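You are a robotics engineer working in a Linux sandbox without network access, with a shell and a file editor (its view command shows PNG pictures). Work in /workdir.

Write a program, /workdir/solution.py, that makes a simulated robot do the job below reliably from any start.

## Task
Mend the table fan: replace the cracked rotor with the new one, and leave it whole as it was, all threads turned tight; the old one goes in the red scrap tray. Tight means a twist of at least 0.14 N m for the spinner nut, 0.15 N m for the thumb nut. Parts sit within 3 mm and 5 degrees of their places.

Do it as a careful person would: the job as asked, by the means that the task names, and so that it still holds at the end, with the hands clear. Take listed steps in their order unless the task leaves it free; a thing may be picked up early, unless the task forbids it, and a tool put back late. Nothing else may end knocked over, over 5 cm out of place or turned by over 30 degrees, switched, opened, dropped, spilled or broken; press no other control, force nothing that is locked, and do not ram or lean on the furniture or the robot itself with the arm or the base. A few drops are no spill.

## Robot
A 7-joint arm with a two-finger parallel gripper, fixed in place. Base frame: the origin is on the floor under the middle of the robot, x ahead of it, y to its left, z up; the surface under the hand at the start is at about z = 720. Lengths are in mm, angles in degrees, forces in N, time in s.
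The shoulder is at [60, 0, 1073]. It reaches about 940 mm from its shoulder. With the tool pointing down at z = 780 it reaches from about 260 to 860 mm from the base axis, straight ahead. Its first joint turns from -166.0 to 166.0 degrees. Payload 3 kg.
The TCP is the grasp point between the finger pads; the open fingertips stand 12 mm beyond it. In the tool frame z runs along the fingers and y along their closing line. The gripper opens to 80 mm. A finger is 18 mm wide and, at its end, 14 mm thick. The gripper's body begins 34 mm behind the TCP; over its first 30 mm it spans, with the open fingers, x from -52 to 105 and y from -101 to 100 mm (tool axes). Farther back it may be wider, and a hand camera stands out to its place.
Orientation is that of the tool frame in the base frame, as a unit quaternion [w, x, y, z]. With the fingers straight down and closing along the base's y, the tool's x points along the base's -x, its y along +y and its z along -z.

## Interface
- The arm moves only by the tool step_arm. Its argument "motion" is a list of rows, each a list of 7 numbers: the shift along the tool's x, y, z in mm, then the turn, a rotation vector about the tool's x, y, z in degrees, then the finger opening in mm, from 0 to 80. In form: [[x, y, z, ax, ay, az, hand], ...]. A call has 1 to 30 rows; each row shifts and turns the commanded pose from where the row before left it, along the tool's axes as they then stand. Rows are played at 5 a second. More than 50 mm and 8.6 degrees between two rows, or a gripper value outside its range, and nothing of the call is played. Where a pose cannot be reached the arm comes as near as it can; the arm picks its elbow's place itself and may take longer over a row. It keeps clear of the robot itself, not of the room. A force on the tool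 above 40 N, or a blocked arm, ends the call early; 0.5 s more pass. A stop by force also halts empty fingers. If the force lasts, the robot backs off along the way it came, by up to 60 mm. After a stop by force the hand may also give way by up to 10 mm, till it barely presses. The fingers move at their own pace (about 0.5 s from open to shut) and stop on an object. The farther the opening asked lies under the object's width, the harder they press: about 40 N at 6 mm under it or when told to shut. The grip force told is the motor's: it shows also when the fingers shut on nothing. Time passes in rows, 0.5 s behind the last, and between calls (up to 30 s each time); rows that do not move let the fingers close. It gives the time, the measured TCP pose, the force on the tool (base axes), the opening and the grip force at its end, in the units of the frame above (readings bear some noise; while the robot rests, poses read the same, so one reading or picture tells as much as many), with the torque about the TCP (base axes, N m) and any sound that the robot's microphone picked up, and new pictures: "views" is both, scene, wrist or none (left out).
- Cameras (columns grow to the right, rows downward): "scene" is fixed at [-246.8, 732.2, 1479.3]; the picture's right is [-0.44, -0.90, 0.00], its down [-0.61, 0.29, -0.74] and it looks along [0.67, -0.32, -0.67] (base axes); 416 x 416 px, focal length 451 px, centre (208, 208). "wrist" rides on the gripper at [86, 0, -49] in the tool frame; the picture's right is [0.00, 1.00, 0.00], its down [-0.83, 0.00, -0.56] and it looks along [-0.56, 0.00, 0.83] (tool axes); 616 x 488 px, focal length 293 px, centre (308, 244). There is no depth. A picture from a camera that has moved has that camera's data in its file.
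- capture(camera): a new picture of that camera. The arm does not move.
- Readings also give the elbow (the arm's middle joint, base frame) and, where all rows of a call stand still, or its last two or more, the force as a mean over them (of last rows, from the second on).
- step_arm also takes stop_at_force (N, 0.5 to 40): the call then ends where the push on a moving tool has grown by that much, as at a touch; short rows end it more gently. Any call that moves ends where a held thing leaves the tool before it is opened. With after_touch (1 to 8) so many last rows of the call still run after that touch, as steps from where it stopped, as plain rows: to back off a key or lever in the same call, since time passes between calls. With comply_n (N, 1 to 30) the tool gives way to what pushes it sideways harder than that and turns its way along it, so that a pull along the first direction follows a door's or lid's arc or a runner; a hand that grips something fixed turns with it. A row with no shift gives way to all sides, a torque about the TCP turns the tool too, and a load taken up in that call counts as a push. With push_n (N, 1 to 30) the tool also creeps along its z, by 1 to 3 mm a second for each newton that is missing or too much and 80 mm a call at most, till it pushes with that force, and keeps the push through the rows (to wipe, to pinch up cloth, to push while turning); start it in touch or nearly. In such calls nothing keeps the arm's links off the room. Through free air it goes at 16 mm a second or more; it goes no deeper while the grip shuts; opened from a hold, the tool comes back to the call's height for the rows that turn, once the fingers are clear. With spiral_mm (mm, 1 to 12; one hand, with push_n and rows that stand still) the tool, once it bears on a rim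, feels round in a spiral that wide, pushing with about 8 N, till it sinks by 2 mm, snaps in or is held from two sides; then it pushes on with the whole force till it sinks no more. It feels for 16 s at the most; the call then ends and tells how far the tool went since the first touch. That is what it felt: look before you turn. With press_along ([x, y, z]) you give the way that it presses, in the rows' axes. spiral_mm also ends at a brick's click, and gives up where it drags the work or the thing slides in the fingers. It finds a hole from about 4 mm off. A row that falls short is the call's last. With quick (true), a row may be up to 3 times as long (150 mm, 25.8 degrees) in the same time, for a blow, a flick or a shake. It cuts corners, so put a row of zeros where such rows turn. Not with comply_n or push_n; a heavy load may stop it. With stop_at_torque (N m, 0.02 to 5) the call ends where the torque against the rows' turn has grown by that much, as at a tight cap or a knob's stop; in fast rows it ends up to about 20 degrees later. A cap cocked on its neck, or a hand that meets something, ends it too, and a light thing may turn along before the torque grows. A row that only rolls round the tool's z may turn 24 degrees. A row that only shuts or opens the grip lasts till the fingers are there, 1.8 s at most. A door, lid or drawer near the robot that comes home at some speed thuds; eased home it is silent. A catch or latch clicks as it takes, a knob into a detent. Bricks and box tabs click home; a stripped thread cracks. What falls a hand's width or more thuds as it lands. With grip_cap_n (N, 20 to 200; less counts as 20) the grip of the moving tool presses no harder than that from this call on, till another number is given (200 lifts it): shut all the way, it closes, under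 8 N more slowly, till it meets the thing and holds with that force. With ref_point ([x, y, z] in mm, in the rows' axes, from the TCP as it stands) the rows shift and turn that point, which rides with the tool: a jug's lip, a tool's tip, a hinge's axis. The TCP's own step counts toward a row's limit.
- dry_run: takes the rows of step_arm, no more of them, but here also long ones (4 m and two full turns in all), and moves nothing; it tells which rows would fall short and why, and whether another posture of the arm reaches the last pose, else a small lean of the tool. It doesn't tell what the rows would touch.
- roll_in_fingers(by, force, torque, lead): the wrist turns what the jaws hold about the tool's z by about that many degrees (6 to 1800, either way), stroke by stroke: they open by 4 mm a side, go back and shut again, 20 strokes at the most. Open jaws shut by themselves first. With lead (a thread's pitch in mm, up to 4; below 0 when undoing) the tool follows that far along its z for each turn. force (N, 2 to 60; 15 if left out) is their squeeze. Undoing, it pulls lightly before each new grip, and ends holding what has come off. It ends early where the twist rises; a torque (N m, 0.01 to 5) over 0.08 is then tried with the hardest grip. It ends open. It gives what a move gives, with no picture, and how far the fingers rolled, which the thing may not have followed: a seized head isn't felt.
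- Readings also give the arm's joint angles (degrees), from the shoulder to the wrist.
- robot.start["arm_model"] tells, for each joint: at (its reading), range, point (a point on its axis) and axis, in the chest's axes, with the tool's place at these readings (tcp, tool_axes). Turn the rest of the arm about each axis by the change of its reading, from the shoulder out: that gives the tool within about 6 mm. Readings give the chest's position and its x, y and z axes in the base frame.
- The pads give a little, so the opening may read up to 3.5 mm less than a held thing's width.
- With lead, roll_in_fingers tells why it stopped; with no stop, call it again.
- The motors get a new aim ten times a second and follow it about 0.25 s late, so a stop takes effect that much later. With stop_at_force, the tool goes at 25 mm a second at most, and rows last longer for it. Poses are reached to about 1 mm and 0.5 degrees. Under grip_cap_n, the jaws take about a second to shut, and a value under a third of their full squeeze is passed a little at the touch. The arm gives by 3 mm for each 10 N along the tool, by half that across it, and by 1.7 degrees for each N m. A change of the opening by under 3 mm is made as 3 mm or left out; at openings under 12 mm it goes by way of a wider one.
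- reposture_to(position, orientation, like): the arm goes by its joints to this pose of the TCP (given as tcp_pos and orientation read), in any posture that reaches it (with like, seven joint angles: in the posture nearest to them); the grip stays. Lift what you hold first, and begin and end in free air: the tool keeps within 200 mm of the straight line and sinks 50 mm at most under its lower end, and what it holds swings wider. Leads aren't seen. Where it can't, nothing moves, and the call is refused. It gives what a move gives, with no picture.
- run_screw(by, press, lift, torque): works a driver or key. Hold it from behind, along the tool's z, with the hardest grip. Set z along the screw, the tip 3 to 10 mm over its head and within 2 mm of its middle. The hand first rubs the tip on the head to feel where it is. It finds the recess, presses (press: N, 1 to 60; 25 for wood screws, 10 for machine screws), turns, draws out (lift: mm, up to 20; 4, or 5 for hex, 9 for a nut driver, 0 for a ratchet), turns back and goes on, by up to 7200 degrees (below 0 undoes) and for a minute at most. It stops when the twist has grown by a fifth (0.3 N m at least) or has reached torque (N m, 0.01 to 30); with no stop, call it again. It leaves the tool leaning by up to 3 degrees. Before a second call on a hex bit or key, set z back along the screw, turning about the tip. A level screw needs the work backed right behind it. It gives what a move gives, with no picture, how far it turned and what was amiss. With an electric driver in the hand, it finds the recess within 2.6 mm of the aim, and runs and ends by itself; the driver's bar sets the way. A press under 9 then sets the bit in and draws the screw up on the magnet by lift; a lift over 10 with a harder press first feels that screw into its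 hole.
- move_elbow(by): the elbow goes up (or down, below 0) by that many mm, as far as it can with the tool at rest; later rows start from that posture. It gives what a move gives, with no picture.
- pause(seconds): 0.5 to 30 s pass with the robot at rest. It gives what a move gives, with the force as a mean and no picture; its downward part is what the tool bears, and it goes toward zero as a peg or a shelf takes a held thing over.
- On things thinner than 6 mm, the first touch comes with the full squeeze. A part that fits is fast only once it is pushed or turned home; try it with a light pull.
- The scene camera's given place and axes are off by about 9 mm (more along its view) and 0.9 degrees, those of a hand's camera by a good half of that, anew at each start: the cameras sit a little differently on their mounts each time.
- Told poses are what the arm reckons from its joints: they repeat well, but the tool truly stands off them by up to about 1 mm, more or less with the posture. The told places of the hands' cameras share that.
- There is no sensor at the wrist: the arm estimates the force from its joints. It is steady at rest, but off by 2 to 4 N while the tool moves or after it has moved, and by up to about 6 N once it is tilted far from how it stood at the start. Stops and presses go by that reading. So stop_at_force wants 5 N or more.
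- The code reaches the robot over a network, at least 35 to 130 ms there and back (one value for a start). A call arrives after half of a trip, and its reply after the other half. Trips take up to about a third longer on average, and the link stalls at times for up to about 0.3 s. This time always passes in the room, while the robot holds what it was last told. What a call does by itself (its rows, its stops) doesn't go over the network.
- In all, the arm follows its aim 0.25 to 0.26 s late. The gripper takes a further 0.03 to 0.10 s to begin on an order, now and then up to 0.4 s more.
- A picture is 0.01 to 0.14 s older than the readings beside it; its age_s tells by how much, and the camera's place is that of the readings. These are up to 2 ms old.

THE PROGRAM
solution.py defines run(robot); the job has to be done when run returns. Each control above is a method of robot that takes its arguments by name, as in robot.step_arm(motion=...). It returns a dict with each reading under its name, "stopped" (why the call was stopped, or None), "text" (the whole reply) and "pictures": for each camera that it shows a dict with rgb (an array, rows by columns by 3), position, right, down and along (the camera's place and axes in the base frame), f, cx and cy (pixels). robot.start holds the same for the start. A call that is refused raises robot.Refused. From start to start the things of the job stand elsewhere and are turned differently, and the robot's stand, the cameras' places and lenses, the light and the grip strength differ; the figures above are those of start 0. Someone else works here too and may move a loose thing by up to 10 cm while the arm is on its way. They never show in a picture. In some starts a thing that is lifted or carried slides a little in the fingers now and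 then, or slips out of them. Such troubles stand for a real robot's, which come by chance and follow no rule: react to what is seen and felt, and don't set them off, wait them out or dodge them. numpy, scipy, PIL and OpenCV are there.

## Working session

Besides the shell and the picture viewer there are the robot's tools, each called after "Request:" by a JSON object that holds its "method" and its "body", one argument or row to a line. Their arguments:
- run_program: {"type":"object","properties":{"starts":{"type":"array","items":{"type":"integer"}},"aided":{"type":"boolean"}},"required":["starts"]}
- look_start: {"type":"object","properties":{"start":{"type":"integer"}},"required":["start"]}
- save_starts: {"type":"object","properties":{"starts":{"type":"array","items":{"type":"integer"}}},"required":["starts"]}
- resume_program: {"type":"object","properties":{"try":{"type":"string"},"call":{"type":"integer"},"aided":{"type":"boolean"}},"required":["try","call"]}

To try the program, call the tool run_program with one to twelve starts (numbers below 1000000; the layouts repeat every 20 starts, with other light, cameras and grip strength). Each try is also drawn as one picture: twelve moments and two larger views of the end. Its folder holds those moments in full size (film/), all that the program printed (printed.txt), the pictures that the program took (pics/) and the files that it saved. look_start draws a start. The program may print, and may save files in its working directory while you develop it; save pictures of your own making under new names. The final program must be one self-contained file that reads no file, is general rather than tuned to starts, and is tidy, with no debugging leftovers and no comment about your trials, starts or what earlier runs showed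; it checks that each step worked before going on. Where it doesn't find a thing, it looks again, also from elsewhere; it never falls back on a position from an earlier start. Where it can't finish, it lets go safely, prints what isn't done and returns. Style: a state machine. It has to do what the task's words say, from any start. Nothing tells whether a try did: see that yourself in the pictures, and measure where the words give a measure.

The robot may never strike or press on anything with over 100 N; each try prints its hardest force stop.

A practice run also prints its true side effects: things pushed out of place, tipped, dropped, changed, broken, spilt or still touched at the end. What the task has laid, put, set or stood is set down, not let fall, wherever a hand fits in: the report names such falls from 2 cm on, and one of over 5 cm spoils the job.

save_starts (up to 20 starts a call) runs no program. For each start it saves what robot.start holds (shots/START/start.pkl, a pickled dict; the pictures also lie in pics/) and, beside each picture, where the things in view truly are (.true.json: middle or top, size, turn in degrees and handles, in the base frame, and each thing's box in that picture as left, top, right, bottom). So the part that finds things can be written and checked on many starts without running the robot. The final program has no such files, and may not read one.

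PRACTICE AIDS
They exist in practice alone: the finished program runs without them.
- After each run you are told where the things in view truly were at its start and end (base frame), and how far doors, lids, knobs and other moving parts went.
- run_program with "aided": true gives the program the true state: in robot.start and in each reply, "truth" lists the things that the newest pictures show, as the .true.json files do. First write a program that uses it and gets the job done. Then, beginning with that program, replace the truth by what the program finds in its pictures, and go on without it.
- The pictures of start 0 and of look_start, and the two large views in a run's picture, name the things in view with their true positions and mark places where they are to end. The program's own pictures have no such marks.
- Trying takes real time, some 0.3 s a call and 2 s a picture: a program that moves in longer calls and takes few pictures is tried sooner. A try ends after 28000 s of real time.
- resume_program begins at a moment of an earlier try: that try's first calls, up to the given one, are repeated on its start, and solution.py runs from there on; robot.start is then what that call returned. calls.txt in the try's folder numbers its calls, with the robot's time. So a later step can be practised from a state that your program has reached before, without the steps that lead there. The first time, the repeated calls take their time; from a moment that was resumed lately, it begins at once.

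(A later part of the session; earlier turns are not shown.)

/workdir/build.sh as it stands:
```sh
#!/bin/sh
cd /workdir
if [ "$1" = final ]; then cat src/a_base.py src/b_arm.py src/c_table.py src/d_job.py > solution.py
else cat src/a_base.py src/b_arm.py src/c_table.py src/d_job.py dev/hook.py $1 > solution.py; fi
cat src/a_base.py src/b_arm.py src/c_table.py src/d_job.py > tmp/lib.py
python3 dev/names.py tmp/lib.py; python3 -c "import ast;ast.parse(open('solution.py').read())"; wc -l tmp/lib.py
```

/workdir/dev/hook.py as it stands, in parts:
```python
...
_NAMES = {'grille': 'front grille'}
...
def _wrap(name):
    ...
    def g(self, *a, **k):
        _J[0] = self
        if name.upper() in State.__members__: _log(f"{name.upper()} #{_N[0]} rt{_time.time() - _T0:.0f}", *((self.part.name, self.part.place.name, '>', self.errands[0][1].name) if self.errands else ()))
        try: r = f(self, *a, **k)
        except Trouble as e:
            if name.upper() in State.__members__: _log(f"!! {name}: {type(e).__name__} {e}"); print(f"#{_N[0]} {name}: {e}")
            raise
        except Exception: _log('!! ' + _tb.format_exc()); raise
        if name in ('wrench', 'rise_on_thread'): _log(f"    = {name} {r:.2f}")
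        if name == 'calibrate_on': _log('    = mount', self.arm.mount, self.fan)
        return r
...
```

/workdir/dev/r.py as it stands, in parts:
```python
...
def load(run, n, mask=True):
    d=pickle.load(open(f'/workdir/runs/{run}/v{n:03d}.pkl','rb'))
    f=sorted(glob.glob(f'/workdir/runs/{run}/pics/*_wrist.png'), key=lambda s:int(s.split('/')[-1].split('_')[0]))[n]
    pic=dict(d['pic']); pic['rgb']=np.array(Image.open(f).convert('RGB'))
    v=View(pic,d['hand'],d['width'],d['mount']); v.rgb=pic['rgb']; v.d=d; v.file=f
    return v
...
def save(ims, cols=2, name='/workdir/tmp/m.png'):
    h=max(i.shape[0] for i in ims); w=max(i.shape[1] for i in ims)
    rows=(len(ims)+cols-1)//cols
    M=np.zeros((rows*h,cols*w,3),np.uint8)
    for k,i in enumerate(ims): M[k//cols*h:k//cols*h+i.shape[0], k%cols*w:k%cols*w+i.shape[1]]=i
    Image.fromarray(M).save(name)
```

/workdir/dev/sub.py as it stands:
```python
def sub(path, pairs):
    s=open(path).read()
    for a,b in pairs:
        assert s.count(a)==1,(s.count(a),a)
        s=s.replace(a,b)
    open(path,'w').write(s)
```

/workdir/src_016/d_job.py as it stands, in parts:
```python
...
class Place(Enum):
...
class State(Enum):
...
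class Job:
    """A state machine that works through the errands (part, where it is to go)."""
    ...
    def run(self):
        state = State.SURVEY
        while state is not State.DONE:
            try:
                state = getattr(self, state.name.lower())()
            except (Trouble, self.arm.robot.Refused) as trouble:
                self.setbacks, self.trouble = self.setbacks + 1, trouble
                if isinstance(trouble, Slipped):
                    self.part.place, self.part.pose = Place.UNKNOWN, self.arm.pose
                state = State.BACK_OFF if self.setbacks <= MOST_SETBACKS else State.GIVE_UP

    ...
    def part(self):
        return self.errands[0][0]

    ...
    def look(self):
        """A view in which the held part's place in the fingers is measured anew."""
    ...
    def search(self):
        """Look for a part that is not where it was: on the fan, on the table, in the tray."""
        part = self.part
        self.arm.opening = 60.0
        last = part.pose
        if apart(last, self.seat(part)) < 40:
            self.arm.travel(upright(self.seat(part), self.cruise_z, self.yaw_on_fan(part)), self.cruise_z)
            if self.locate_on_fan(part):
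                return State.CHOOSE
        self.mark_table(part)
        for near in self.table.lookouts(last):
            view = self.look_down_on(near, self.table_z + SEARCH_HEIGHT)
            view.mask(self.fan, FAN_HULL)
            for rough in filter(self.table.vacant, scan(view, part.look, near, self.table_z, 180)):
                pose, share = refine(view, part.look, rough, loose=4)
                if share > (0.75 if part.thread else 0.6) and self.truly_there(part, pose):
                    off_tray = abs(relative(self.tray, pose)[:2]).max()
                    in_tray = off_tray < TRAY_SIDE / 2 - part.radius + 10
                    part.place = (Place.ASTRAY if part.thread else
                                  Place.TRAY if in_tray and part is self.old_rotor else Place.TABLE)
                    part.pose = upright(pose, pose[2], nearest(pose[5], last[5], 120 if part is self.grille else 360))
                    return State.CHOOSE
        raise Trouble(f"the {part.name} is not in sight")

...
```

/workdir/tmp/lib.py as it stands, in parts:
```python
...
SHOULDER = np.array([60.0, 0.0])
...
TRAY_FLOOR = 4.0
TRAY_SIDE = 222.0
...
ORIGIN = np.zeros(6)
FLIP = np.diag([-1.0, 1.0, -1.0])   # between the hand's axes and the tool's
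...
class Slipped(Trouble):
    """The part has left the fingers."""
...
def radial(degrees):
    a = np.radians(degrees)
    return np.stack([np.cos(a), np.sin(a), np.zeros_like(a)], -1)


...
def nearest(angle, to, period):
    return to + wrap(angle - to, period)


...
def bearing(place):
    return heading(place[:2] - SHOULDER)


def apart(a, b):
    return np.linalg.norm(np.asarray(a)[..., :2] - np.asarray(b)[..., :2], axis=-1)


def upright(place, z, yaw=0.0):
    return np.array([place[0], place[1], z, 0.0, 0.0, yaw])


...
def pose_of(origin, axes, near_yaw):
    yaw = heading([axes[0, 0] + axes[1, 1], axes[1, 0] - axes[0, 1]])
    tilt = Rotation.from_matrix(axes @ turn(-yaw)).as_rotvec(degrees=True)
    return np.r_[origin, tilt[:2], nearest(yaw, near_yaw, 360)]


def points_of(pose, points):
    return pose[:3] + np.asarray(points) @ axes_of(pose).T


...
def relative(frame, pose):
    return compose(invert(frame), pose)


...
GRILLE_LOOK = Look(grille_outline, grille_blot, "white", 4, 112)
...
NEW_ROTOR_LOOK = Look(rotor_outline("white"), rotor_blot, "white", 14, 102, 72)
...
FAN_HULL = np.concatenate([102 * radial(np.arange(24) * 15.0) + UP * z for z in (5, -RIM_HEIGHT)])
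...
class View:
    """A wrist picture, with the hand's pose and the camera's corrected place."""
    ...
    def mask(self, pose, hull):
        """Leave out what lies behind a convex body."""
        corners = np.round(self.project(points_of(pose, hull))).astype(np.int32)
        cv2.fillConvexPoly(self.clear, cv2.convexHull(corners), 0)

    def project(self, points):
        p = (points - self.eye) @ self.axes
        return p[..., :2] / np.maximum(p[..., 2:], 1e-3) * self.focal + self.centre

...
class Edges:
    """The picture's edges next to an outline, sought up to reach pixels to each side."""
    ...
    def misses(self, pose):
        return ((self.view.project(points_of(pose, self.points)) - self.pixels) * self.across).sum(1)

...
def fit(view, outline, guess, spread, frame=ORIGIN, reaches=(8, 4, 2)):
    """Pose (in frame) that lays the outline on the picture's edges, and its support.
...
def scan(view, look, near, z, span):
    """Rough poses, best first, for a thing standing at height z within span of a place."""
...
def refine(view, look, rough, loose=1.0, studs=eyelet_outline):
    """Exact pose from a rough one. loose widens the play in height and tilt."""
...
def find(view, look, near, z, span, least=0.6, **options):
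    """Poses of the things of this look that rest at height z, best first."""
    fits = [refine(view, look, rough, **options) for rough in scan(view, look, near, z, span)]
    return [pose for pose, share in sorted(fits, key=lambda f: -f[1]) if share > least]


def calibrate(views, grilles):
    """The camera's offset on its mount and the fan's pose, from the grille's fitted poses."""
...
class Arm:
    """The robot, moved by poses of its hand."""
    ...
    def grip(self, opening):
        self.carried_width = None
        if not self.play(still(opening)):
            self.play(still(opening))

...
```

View /workdir/tmp/m.png

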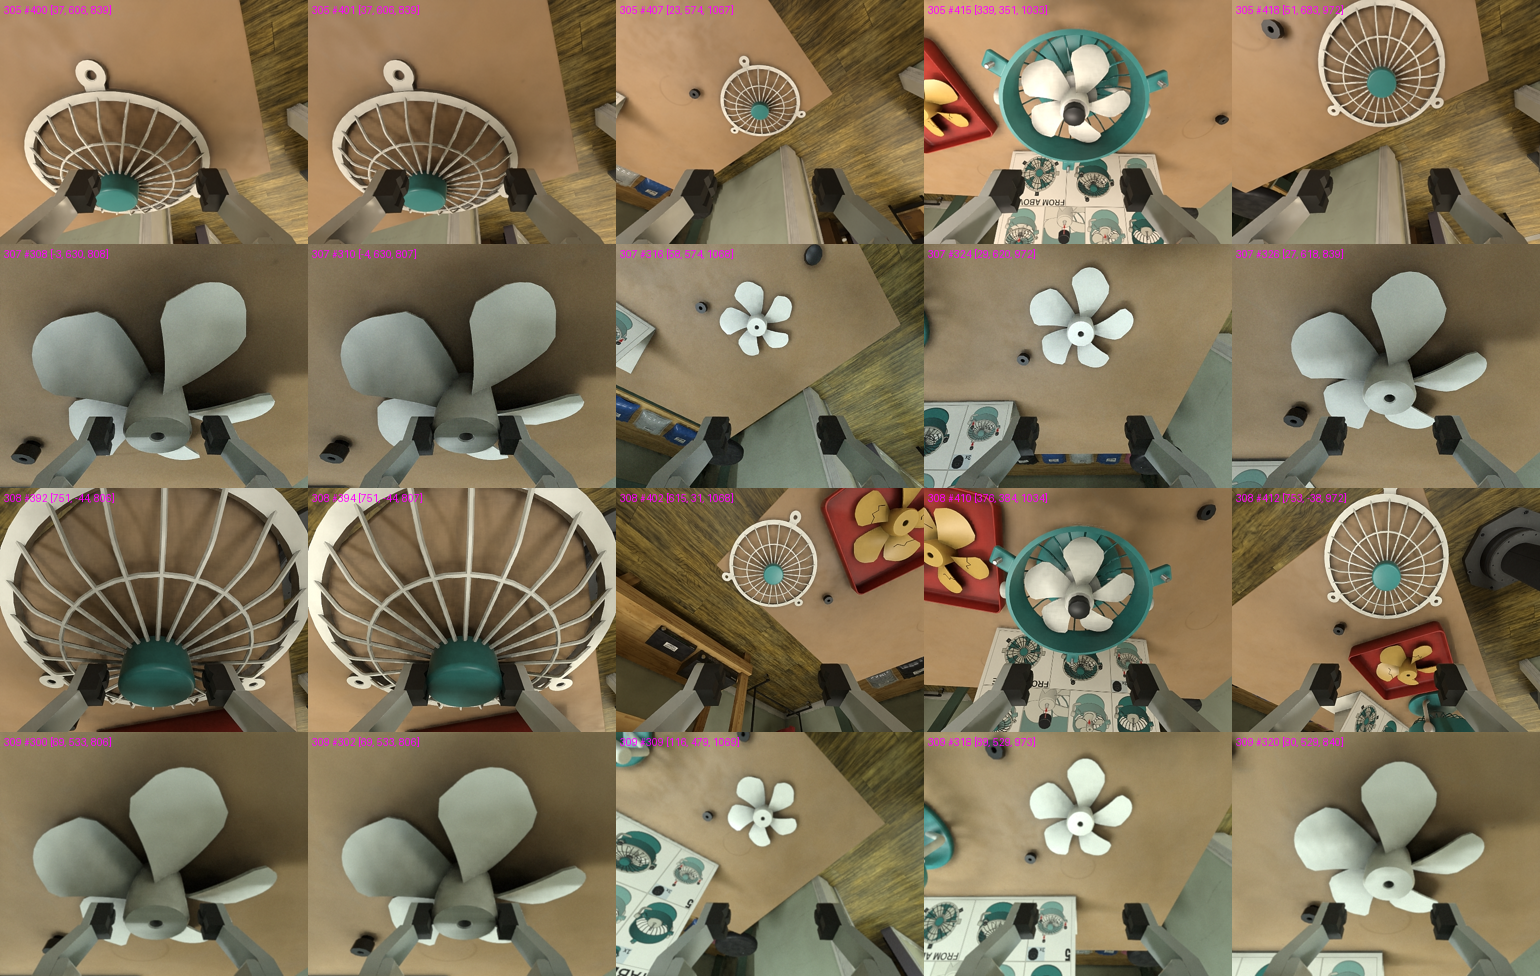

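View /workdir/tmp/m2.png

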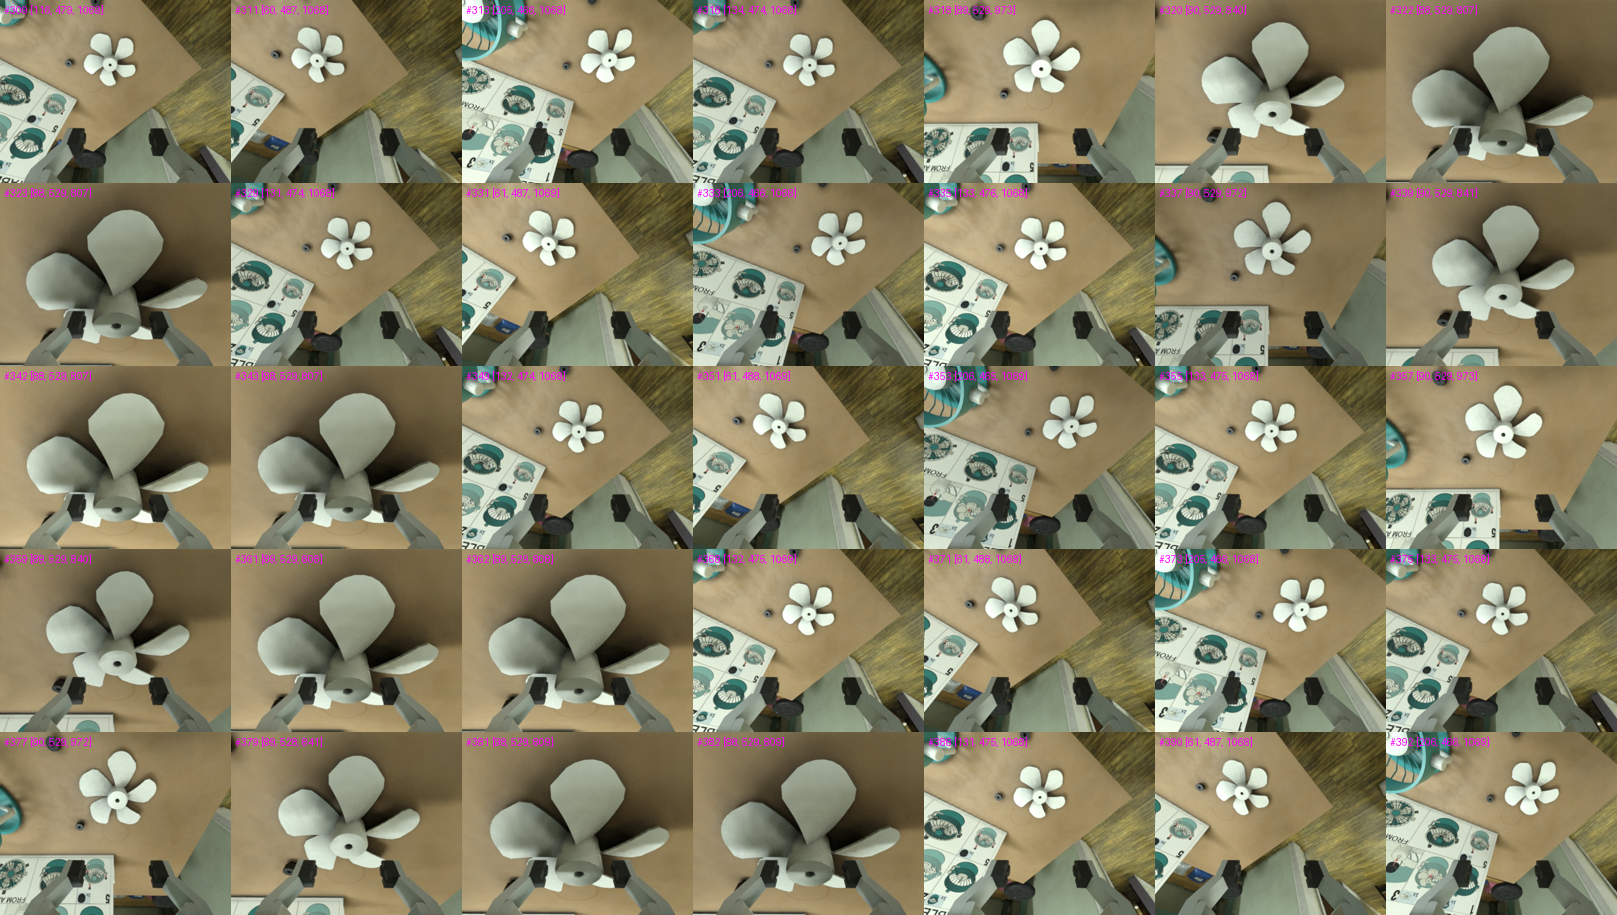

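```bash
cd /workdir && cat dev/r.py; cat > dev/f.py <<'E'
"""Views from a clean-build run (pictures + json only)."""
import sys, glob, json, os
sys.path.insert(0, '/workdir/tmp')
from lib import *
from PIL import Image
np.set_printoptions(suppress=True, precision=2, linewidth=200)
def pic(run, n):
    d = f'/workdir/runs/{run}/pics/{n:03d}_wrist'
    j = json.load(open(d + '.json')); j['rgb'] = np.array(Image.open(d + '.png').convert('RGB')); return j
def numbers(run):
    return sorted(int(os.path.basename(f).split('_')[0]) for f in glob.glob(f'/workdir/runs/{run}/pics/*_wrist.png'))
def cam(j): return np.array(j['position']), np.array([j['right'], j['down'], j['along']]).T
def hand_of(run, j):
    C = np.array([[0, 1, 0], [-0.83, 0, -0.56], [-0.56, 0, 0.83]]).T; C /= np.linalg.norm(C, axis=0)
    p, A = cam(j); T = A @ C.T
    u, _, v = np.linalg.svd(T); T = u @ v
    tcp = p - T @ [86, 0, -49]
    return pose_of(tcp, T @ FLIP, bearing(tcp) + 45)
def view(run, n, opening, mount=ORIGIN):
    j = pic(run, n); return View(j, hand_of(run, j), opening, mount)
def calib(run):
    ns = numbers(run); views = []; grilles = []; mount = ORIGIN; fan = None
    for n in ns[1:9]:
        v = view(run, n, 80, mount)
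        if v.hand[2] > 1100 and fan is not None: break
        near = fan if fan is not None else SHOULDER + 580 * radial(bearing(v.hand))[:2]
        seen = None
        for off in (0, 7, -7, 14, -14):
            f = find(v, GRILLE_LOOK, near, 855 + off, 280 if fan is None else 40, loose=8, studs=seated_nuts_outline)
            if f: seen = f[0]; break
        if seen is None: continue
        if v.hand[2] > 1100: fan = seen; continue
        seen[5] = nearest(seen[5], fan[5] if views else bearing(fan), 15 if len(views) > 1 else 120)
        views.append(v); mount, fan, err = calibrate(views, grilles + [seen])
        grilles = [fit(w, grille_outline, fan, (10, 10, 6, 2, 2, 2), reaches=(4, 2))[0] for w in views]
    return mount, fan, err
def overlay(v, outline, pose, scale=1.5):
    e = Edges(v, outline, pose, 2); im = cv2.resize(v.image.clip(0, 255).astype(np.uint8), None, fx=scale, fy=scale)
    ok = (e.weight > 0.3) & (abs(e.misses(pose)) < 1.5)
    for p, o, w in zip(v.project(points_of(pose, e.points)), ok, e.weight):
        cv2.circle(im, tuple(int(x) for x in (p + 0.5) * scale), 3, (0, 255, 0) if o else (255, 0, 0) if w <= 0.3 else (255, 255, 0), -1)
    return im
E
cat > tmp/t.py <<'E'
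import sys; sys.path.insert(0,'/workdir/dev')
from f import *
run='017_start309'
m,fan,err=calib(run); print(m,fan,err)
tz=fan[2]-135
v=view(run,318,60,m); P=find(v,NEW_ROTOR_LOOK,v.hand,tz,150)[0]; print(P)
ims=[]
for n in (318,320,322,323,342,361,381):
    v=view(run,n,60,m)
    p,s=fit(v,NEW_ROTOR_LOOK.outline,P,(4,4,.4,0,0,3),reaches=(12,6,3,2)); print(n,v.hand,p,s)
    if s>.5: P=p
    if n in (320,322): ims.append(overlay(v,NEW_ROTOR_LOOK.outline,p,1.3))
Image.fromarray(np.hstack(ims)).save('/workdir/tmp/m.png')
E
python3 tmp/t.py
```

```text
import sys, glob, pickle, numpy as np, cv2
sys.path.insert(0,'/workdir/tmp')
from lib import *
from PIL import Image
np.set_printoptions(suppress=True, precision=1, linewidth=250, floatmode='fixed')
def load(run, n, mask=True):
    d=pickle.load(open(f'/workdir/runs/{run}/v{n:03d}.pkl','rb'))
    f=sorted(glob.glob(f'/workdir/runs/{run}/pics/*_wrist.png'), key=lambda s:int(s.split('/')[-1].split('_')[0]))[n]
    pic=dict(d['pic']); pic['rgb']=np.array(Image.open(f).convert('RGB'))
    v=View(pic,d['hand'],d['width'],d['mount']); v.rgb=pic['rgb']; v.d=d; v.file=f
    return v
def maskrotor(v):
    for hull in ROTOR_HULLS: v.mask(compose(v.hand, v.d['held']), hull)
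def tr(v,name,near=None):
    T=[t for t in v.d['truth'] or [] if t['name']==name]
    if not T: return None
    return min(T,key=lambda t: apart(t['centre'], v.hand if near is None else near))
def draw(v, items, s=2, box=None, showmask=True):
    im=v.rgb.copy()
    if showmask: im[v.clear==0]=(im[v.clear==0]*0.6+np.array([60,0,60])*0.4).astype(np.uint8)
    im=cv2.resize(im,None,fx=s,fy=s,interpolation=cv2.INTER_CUBIC)
    for outline,pose in items:
        e=Edges(v,outline,pose,2)
        ok=(e.weight>0.3)&(abs(e.misses(pose))<1.5)
        for p,o in zip(v.project(points_of(pose,e.points)),ok):
            cv2.circle(im,tuple(int(round(x)) for x in (p+0.5)*s-0.5),max(1,s//2),(0,255,0) if o else (255,0,0),-1)
    if box: im=im[box[1]*s:box[3]*s, box[0]*s:box[2]*s]
    return im
def save(ims, cols=2, name='/workdir/tmp/m.png'):
    h=max(i.shape[0] for i in ims); w=max(i.shape[1] for i in ims)
    rows=(len(ims)+cols-1)//cols
    M=np.zeros((rows*h,cols*w,3),np.uint8)
    for k,i in enumerate(ims): M[k//cols*h:k//cols*h+i.shape[0], k%cols*w:k%cols*w+i.shape[1]]=i
    Image.fromarray(M).save(name)
[-0.95 -1.91 -4.67 -0.25 -0.5  -0.08] [413.96 371.13 855.19  -0.02   0.09  45.02] 0.17364923237993363
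[150.43 590.69 720.76   0.03  -0.01   1.32]
318 [150.29 590.02 924.05  -0.15  -0.01  44.94] [150.4  590.67 720.9    0.03  -0.01   1.33] 1.0
320 [151.08 590.33 792.25   0.21  -0.12  44.85] [150.65 590.57 720.27   0.03  -0.01   1.29] 1.0
322 [149.51 590.62 758.88   0.22  -0.14  44.83] [150.84 590.77 719.73   0.03  -0.01   1.28] 0.9646017699115044
323 [149.51 590.62 758.99   0.22  -0.14  44.83] [150.87 590.78 719.73   0.03  -0.01   1.27] 0.9473684210526315
342 [149.91 589.83 758.35   0.15   0.01  44.71] [150.73 590.67 719.61   0.03  -0.01   1.29] 0.9553571428571429
361 [150.22 590.83 759.43   0.14   0.12  45.09] [150.83 590.88 719.67   0.03  -0.01   1.3 ] 0.9736842105263158
381 [149.63 589.96 760.21   0.06  -0.13  44.62] [150.9  590.8  719.8    0.03  -0.01   1.28] 0.9649122807017544
```

View /workdir/tmp/m.png

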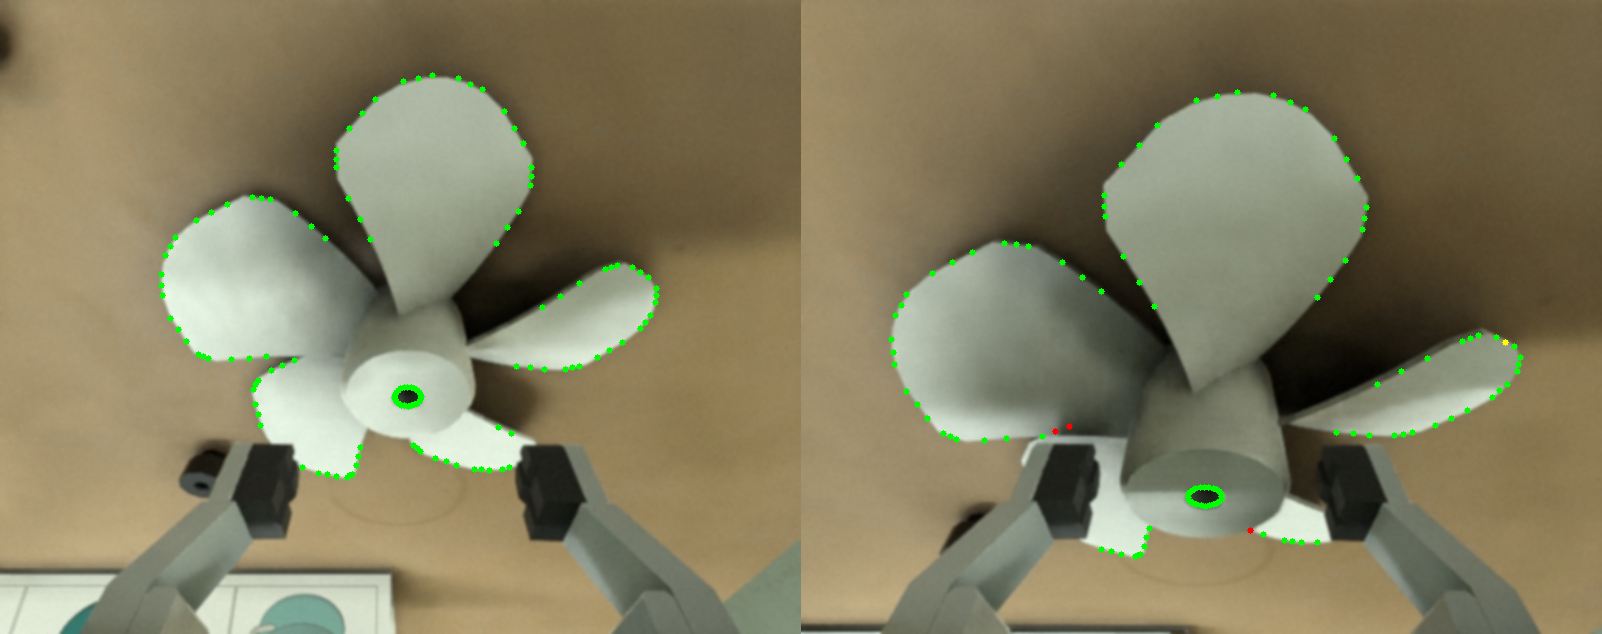

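```bash
cd /workdir && cat > tmp/t.py <<'E'
import sys; sys.path.insert(0,'/workdir/dev')
from f import *
from PIL import ImageDraw
items=[('017_start309',n) for n in (300,302,322,323,342,343,381,382,401,402)]+[('017_start307',n) for n in (308,310)]
W=Image.new('RGB',(4*400,3*260))
for k,(run,n) in enumerate(items):
    try: j=pic(run,n)
    except Exception as e: print(n,'none'); continue
    im=Image.fromarray(j['rgb'][228:488,108:508]); ImageDraw.Draw(im).text((4,4),f"{run[-3:]} #{n} {hand_of(run,j)[:3].round(1)}",fill=(255,0,255))
    W.paste(im,(k%4*400,k//4*260))
W.save('/workdir/tmp/m.png')
print([n for n in numbers('017_start309') if 280<n<420])
E
python3 tmp/t.py; python3 - <<'E'
L=[l.split() for l in open('/workdir/runs/017_start309/calls.txt')]
t=[float(l[1]) for l in L]
print([(i+1,round(t[i]-t[i-1],1)) for i in range(262,330)])
E
```

```text
401 none
402 none
[283, 286, 290, 293, 296, 298, 300, 302, 309, 311, 313, 316, 318, 320, 322, 323, 329, 331, 333, 335, 337, 339, 342, 343, 349, 351, 353, 355, 357, 359, 361, 362, 368, 371, 373, 375, 377, 379, 381, 382, 388, 390, 392, 394, 396, 398, 400, 404, 406, 408, 410, 412, 414, 416, 419]
[(263, 1.2), (264, 1.2), (265, 1.6), (266, 0.7), (267, 1.3), (268, 1.5), (269, 0.8), (270, 1.2), (271, 0.7), (272, 1.5), (273, 0.8), (274, 1.8), (275, 1.5), (276, 1.7), (277, 0.8), (278, 1.2), (279, 0.7), (280, 2.1), (281, 0.8), (282, 0.9), (283, 1.0), (284, 1.6), (285, 1.4), (286, 1.2), (287, 1.5), (288, 0.8), (289, 1.2), (290, 0.8), (291, 1.5), (292, 0.7), (293, 1.9), (294, 1.5), (295, 1.8), (296, 0.8), (297, 1.2), (298, 0.8), (299, 2.1), (300, 0.7), (301, 1.0), (302, 1.0), (303, 1.6), (304, 1.4), (305, 1.2), (306, 1.7), (307, 0.7), (308, 1.4), (309, 0.7), (310, 2.2), (311, 1.5), (312, 1.1), (313, 0.8), (314, 1.7), (315, 0.8), (316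, 1.4), (317, 0.8), (318, 2.0), (319, 0.8), (320, 0.9), (321, 1.0), (322, 1.6), (323, 1.5), (324, 1.2), (325, 1.6), (326, 0.8), (327, 1.2), (328, 0.8), (329, 1.4), (330, 0.8)]
```

View /workdir/tmp/m.png

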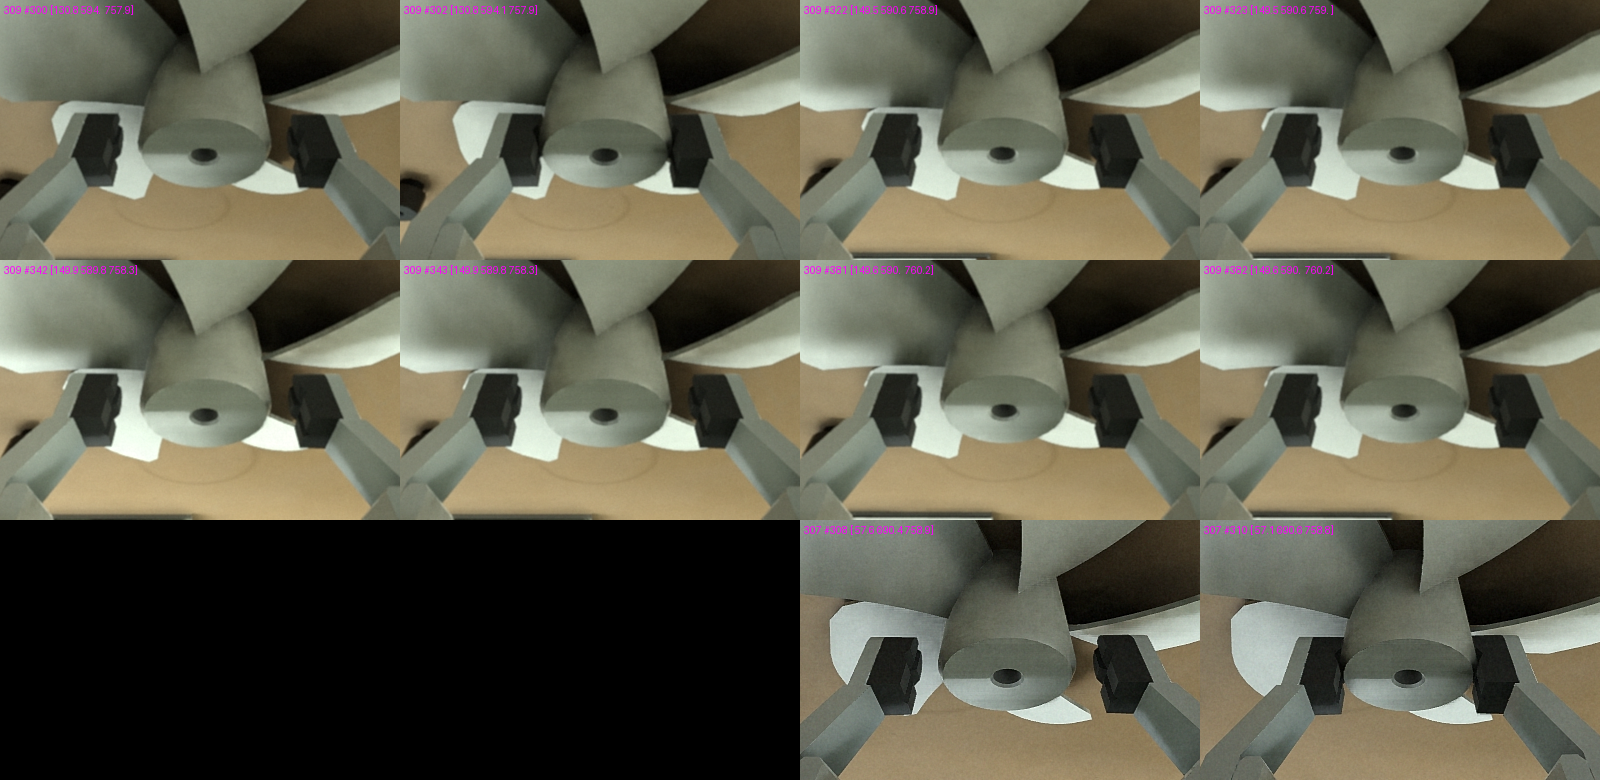

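```bash
cd /workdir && cat > tmp/t.py <<'E'
import sys; sys.path.insert(0,'/workdir/dev')
from f import *
run='017_start309'
m,fan,err=calib(run); print(m,fan,err)
tz=fan[2]-135
L=NEW_ROTOR_LOOK
for s,ns in ((309,(318,320,322)),(329,(337,339,342)),(349,(357,359,361)),(368,(377,379,381)),(388,(396,398,400))):
    v=view(run,s,60,m); v.mask(fan,FAN_HULL)
    for rough in scan(v,L,np.array([131,594.]),tz,180)[:1]:
        p,sh=refine(v,L,rough,loose=4); print('search',s,rough,p,sh)
    P=upright(p,p[2],p[5])
    for n in ns:
        v=view(run,n,60,m)
        p,sh=fit(v,L.outline,P,(4,4,.4,0,0,3),reaches=(12,6,3,2)); print('   ',n,p,round(sh,2))
        if sh>.5:P=p
E
python3 tmp/t.py; grep -h -A8 "^PICK_UP.*new rotor TABLE" runs/012_*/log.txt | grep "fit follow" | awk '{print $NF}' | tr '\n' ' '
```

```text
[-0.95 -1.91 -4.67 -0.25 -0.5  -0.08] [413.96 371.13 855.19  -0.02   0.09  45.02] 0.17364923237993363
search 309 [153.   592.   720.19   0.     0.     0.  ] [150.55 590.06 722.3    0.17  -0.04   1.35] 1.0
    318 [150.14 590.42 722.06   0.     0.     1.38] 1.0
    320 [149.69 589.45 721.66   0.     0.     1.56] 0.69
    322 [149.4  589.15 721.33   0.     0.     1.53] 0.49
search 329 [153.   590.   720.19   0.     0.     0.  ] [150.69 589.98 722.3    0.13  -0.03   1.37] 1.0
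    337 [150.39 590.54 722.09   0.     0.     1.36] 1.0
    339 [149.92 589.52 721.62   0.     0.     1.56] 0.71
    342 [149.8  588.59 721.33   0.     0.     1.2 ] 0.49
search 349 [153.   590.   720.19   0.     0.     0.  ] [150.73 589.87 722.36   0.12   0.05   1.38] 1.0
    357 [150.13 590.77 722.17   0.     0.     1.38] 1.0
    359 [149.69 589.52 721.75   0.     0.     1.58] 0.72
    361 [149.21 589.08 721.42   0.     0.     1.65] 0.46
search 368 [153.   590.   720.19   0.     0.     0.  ] [150.68 589.96 722.35   0.18   0.02   1.38] 1.0
    377 [150.45 590.42 722.15   0.     0.     1.36] 1.0
    379 [149.4  589.47 721.75   0.     0.     1.65] 0.7
    381 [149.6  589.29 721.34   0.     0.     1.53] 0.52
search 388 [153.   590.   720.19   0.     0.     0.  ] [150.75 589.92 722.42   0.21  -0.05   1.36] 1.0
    396 [150.22 590.52 722.19   0.     0.     1.38] 1.0
    398 [149.8  589.74 721.75   0.     0.     1.6 ] 0.73
    400 [150.31 590.18 720.77   0.     0.     1.35] 0.68
1.00 1.00 1.00 1.00 1.00 1.00 1.00 1.00 1.00 0.98 1.00 1.00 1.00 0.99 1.00 1.00 1.00 0.99 1.00 0.99 1.00 1.00 
```

```bash
cd /workdir && cp -r src src_017 && cat dev/sub.py && ls dev && cat dev/drop3.py dev/drop3n.py && cat dev/rep.sh
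```

```text
def sub(path, pairs):
    s=open(path).read()
    for a,b in pairs:
        assert s.count(a)==1,(s.count(a),a)
        s=s.replace(a,b)
    open(path,'w').write(s)
ba.py
drift.py
drop.py
drop2.py
drop3.py
drop3n.py
drop3s.py
e1.py
e2.py
e3.py
e4.py
e5.py
e6.py
f.py
g1.py
g2.py
g3.py
geo.py
hook.py
k1.py
k2.py
k3.py
k4.py
k5.py
k6.py
m1.py
m2.py
m3.py
mock.py
mont.py
names.py
q1.py
q10.py
q11.py
q12.py
q13.py
q14.py
q2.py
q3.py
q4.py
q5.py
q6.py
q7.py
q8.py
q9.py
r.py
rep.sh
s1.py
sub.py
t1.py
t2.py
t3.py
t4.py
u1.py
u2.py
u3.py
u4.py
u5.py
u6.py
u7.py
v0.py
w1.py
w2.py
w3.py
w4.py
w5.py
w6.py
w7.py
w8.py
w9.py
x1.py
x2.py
xlib.py
y1.py
y2.py
z1.py
z2.py

# ---- fault injection (practice only): strand parts and let SEARCH / RESCUE recover
_rng = np.random.default_rng()
_put_on = Job.put_on
_MODES = {}
def _true(self, part):
    T = [t for t in self.arm.reply.get('truth') or [] if t['name'] == part.name and t['centre'][2] < 780]
    return [(np.round(t['centre']).tolist(), t['tilt'], round(apart(t['centre'], self.fan))) for t in T]
def _inject(self):
    part, arm = self.part, self.arm
    if not _MODES.get(part):
        print('RECOVERED', part.name, f"{arm.reply['time_s']:.0f}s"); return _put_on(self)
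    mode = _MODES[part].pop(0); self.setbacks = part.rescues = 0
    print('INJECT', mode, part.name, f"#{_N[0]} {arm.reply['time_s']:.0f}s")
    self.mark_table(part)
    if mode == 'near':
        for _ in range(100):
            p = self.fan[:3] + _rng.uniform(128, 170) * radial(bearing(self.fan) + 180 + _rng.uniform(-100, 100))
            if least_under(self.table.to_edge, upright(p, 0), [ORIGIN[:3]]) > 70 and least_under(to_tray(self.tray), upright(p, 0), [ORIGIN[:3]]) > 25: break
        arm.travel(upright(p, self.cruise_z, mid_roll(p)), self.cruise_z)
        arm.grip(part.width + 6)
    else:
        spot = upright(self.table.spot(95, self.fan, True), self.table_z)
        self.stoop(self.stooped(spot, self.table.roomier_yaw(spot, bearing(spot) + 90, LEAN_PRINT), 0))
        arm.grip(part.width + 12)
        for _ in range(mode): self.tip_up(part, LEANS[::-1] if _rng.random() < 0.5 and mode == 1 else LEANS)
        self.straighten()
        arm.look(); print('   lies', _true(self, part))
    raise Slipped('injected')
Job.put_on = _inject
_rescue = Job.rescue
def _prescue(self):
    n = _N[0]
    s = _rescue(self)
    print(f'   rescue #{n} ->', s.name, self.part.place.name); return s
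Job.rescue = _prescue
_examine = Job.examine
def _pexamine(self, part):
    t = _examine(self, part); print('   examine', t, part.pose, _true(self, part)); return t
Job.examine = _pexamine
_search = Job.search
def _psearch(self):
    n, t = _N[0], self.arm.reply['time_s']
    s = _search(self); print(f"   search #{n} {self.arm.reply['time_s'] - t:.0f}s", self.part.place.name, self.part.pose[:2], _true(self, self.part)); return s
Job.search = _psearch
_init = Job.__init__
def _tinit(self, robot):
    _init(self, robot); _setup(self); self.errands_left = len(self.errands)
Job.__init__ = _tinit
Job.screw_on = lambda self: State.DONE
def _setup(self):
    nut = self.nuts[0]
    self.errands = [(nut, Place.TABLE), (nut, Place.FAN)]
    _MODES[nut] = [[1, 2, 'near'], [2, 'near', 1], ['near', 1, 2]][_rng.integers(3)]
#!/bin/bash
for d in runs/$1_start*; do s=${d##*start}; echo -n "$s: "; awk '/^[A-Z_]+ #/{ if(st!="" && w!="") printf("%s[%d: %s %s r%s] ", st, n, a, b, r); st=($1=="TIGHTEN")?substr($4,1,2):""; w=""; n=0} /= wrench/{w=$3; n++; a=b; b=$3} /= rise_on/{r=$3} END{printf ""}' $d/log.txt; echo " spirals $(grep -c 'rn/m' $d/log.txt) $(grep '^!!' $d/log.txt | cut -c4-60 | tr '\n' ';')$(grep -o 'heard.*' $d/log.txt | tr '\n' ';')"; done
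echo "lowest supports:"; for k in "follow_fan grille" "follow_fan housing" "follow nut" "follow spinner" "follow grille" "follow  " "pick_up nut" "pick_up spinner" "pick_up grille" "pick_up  " "lift_off grille" "lift_off housing" "set_down tray" "find_stud stud"; do echo "$k: $(grep -h "fit $k" runs/$1_start*/log.txt | awk '{print $NF}' | sort -n | head -6 | tr '\n' ' ')"; done
```

```bash
cd /workdir && python3 - <<'E'
import sys; sys.path.insert(0,'dev')
from sub import sub
sub('src/d_job.py', [
("""                    off_tray = abs(relative(self.tray, pose)[:2]).max()
                    in_tray = off_tray < TRAY_SIDE / 2 - part.radius + 10
                    part.place = (Place.ASTRAY if part.thread else
                                  Place.TRAY if in_tray and part is self.old_rotor else Place.TABLE)
                    part.pose = upright(pose, pose[2], nearest(pose[5], last[5], 120 if part is self.grille else 360))
""",
"""                    in_tray = abs(relative(self.tray, pose)[:2]).max() < TRAY_SIDE / 2 - part.radius + 10
                    part.place = (Place.ASTRAY if part.thread else
                                  Place.TRAY if in_tray and part is self.old_rotor else Place.TABLE)
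                    part.pose = upright(pose, self.table_z + TRAY_FLOOR * in_tray,
                                        nearest(pose[5], last[5], 120 if part is self.grille else 360))
"""),
("""                self.setbacks, self.trouble = self.setbacks + 1, trouble
""",
"""                print(f"Setback: {trouble}.")
                self.setbacks, self.trouble = self.setbacks + 1, trouble
"""),
])
E
cat > dev/drop4.py <<'E'

# ---- fault injection (practice only): let go of wide parts somewhere on their way
import os as _os, re as _re
_S = int((_re.findall(r'start(\d+)', _os.getcwd()) or [np.random.default_rng().integers(999)])[-1])
_rng = np.random.default_rng(_S)
_TODO = [('grille', 'TABLE'), ('cracked rotor', 'TRAY'), ('new rotor', 'FAN'), ('grille', 'FAN')][(0, 0, 1, 1, 2)[_S % 5]:]
_LEFT = [None]
_play2 = Arm.play
def _where(J):
    T = [t for t in J.arm.reply.get('truth') or [] if t['name'] == _NAMES.get(J.part.name, J.part.name)]
    return [(np.round(t['centre']).tolist(), 'tilt', t['tilt'], 'fan', round(apart(t['centre'], J.fan)), 'tray', round(apart(t['centre'], J.tray))) for t in T]
def _dplay(self, rows, **kw):
    J = _J[0]
    if not (self.carried_width and _TODO and J.errands and (J.part.name, J.errands[0][1].name) == _TODO[0]):
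        return _play2(self, rows, **kw)
    if _LEFT[0] is None: _LEFT[0] = _rng.uniform(30, 520)
    rows = np.array(rows, float); way = np.cumsum(np.linalg.norm(rows[:, :3], axis=1))
    if way[-1] < _LEFT[0]:
        _LEFT[0] -= way[-1]; return _play2(self, rows, **kw)
    k = int(np.argmax(way >= _LEFT[0]))
    _play2(self, rows[:k + 1], **kw)
    _TODO.pop(0); _LEFT[0] = None
    self.grip(J.part.width + 8); self.grip(J.part.width + 8); self.grip(0); self.look()
    print('INJECT', J.part.name, J.errands[0][1].name, f"#{_N[0]} z{self.pose[2]:.0f} off fan {apart(self.pose, J.fan):.0f}", _where(J))
    raise Slipped('injected')
Arm.play = _dplay
_search = Job.search
def _psearch(self):
    s = _search(self); print("   found", self.part.place.name, self.part.pose, _where(self)); return s
Job.search = _psearch
_choose = Job.choose
def _pchoose(self):
    s = _choose(self)
    return State.DONE if self.errands and self.part in self.nuts and self.errands[0][1] is Place.FAN else s
Job.choose = _pchoose
MOST_SETBACKS = 3
E
sed -i 's/; print(f"#{_N\[0\]} {name}: {e}")//' dev/hook.py; ./build.sh dev/drop4.py
```

```text
longest line 120
1623 tmp/lib.py
```

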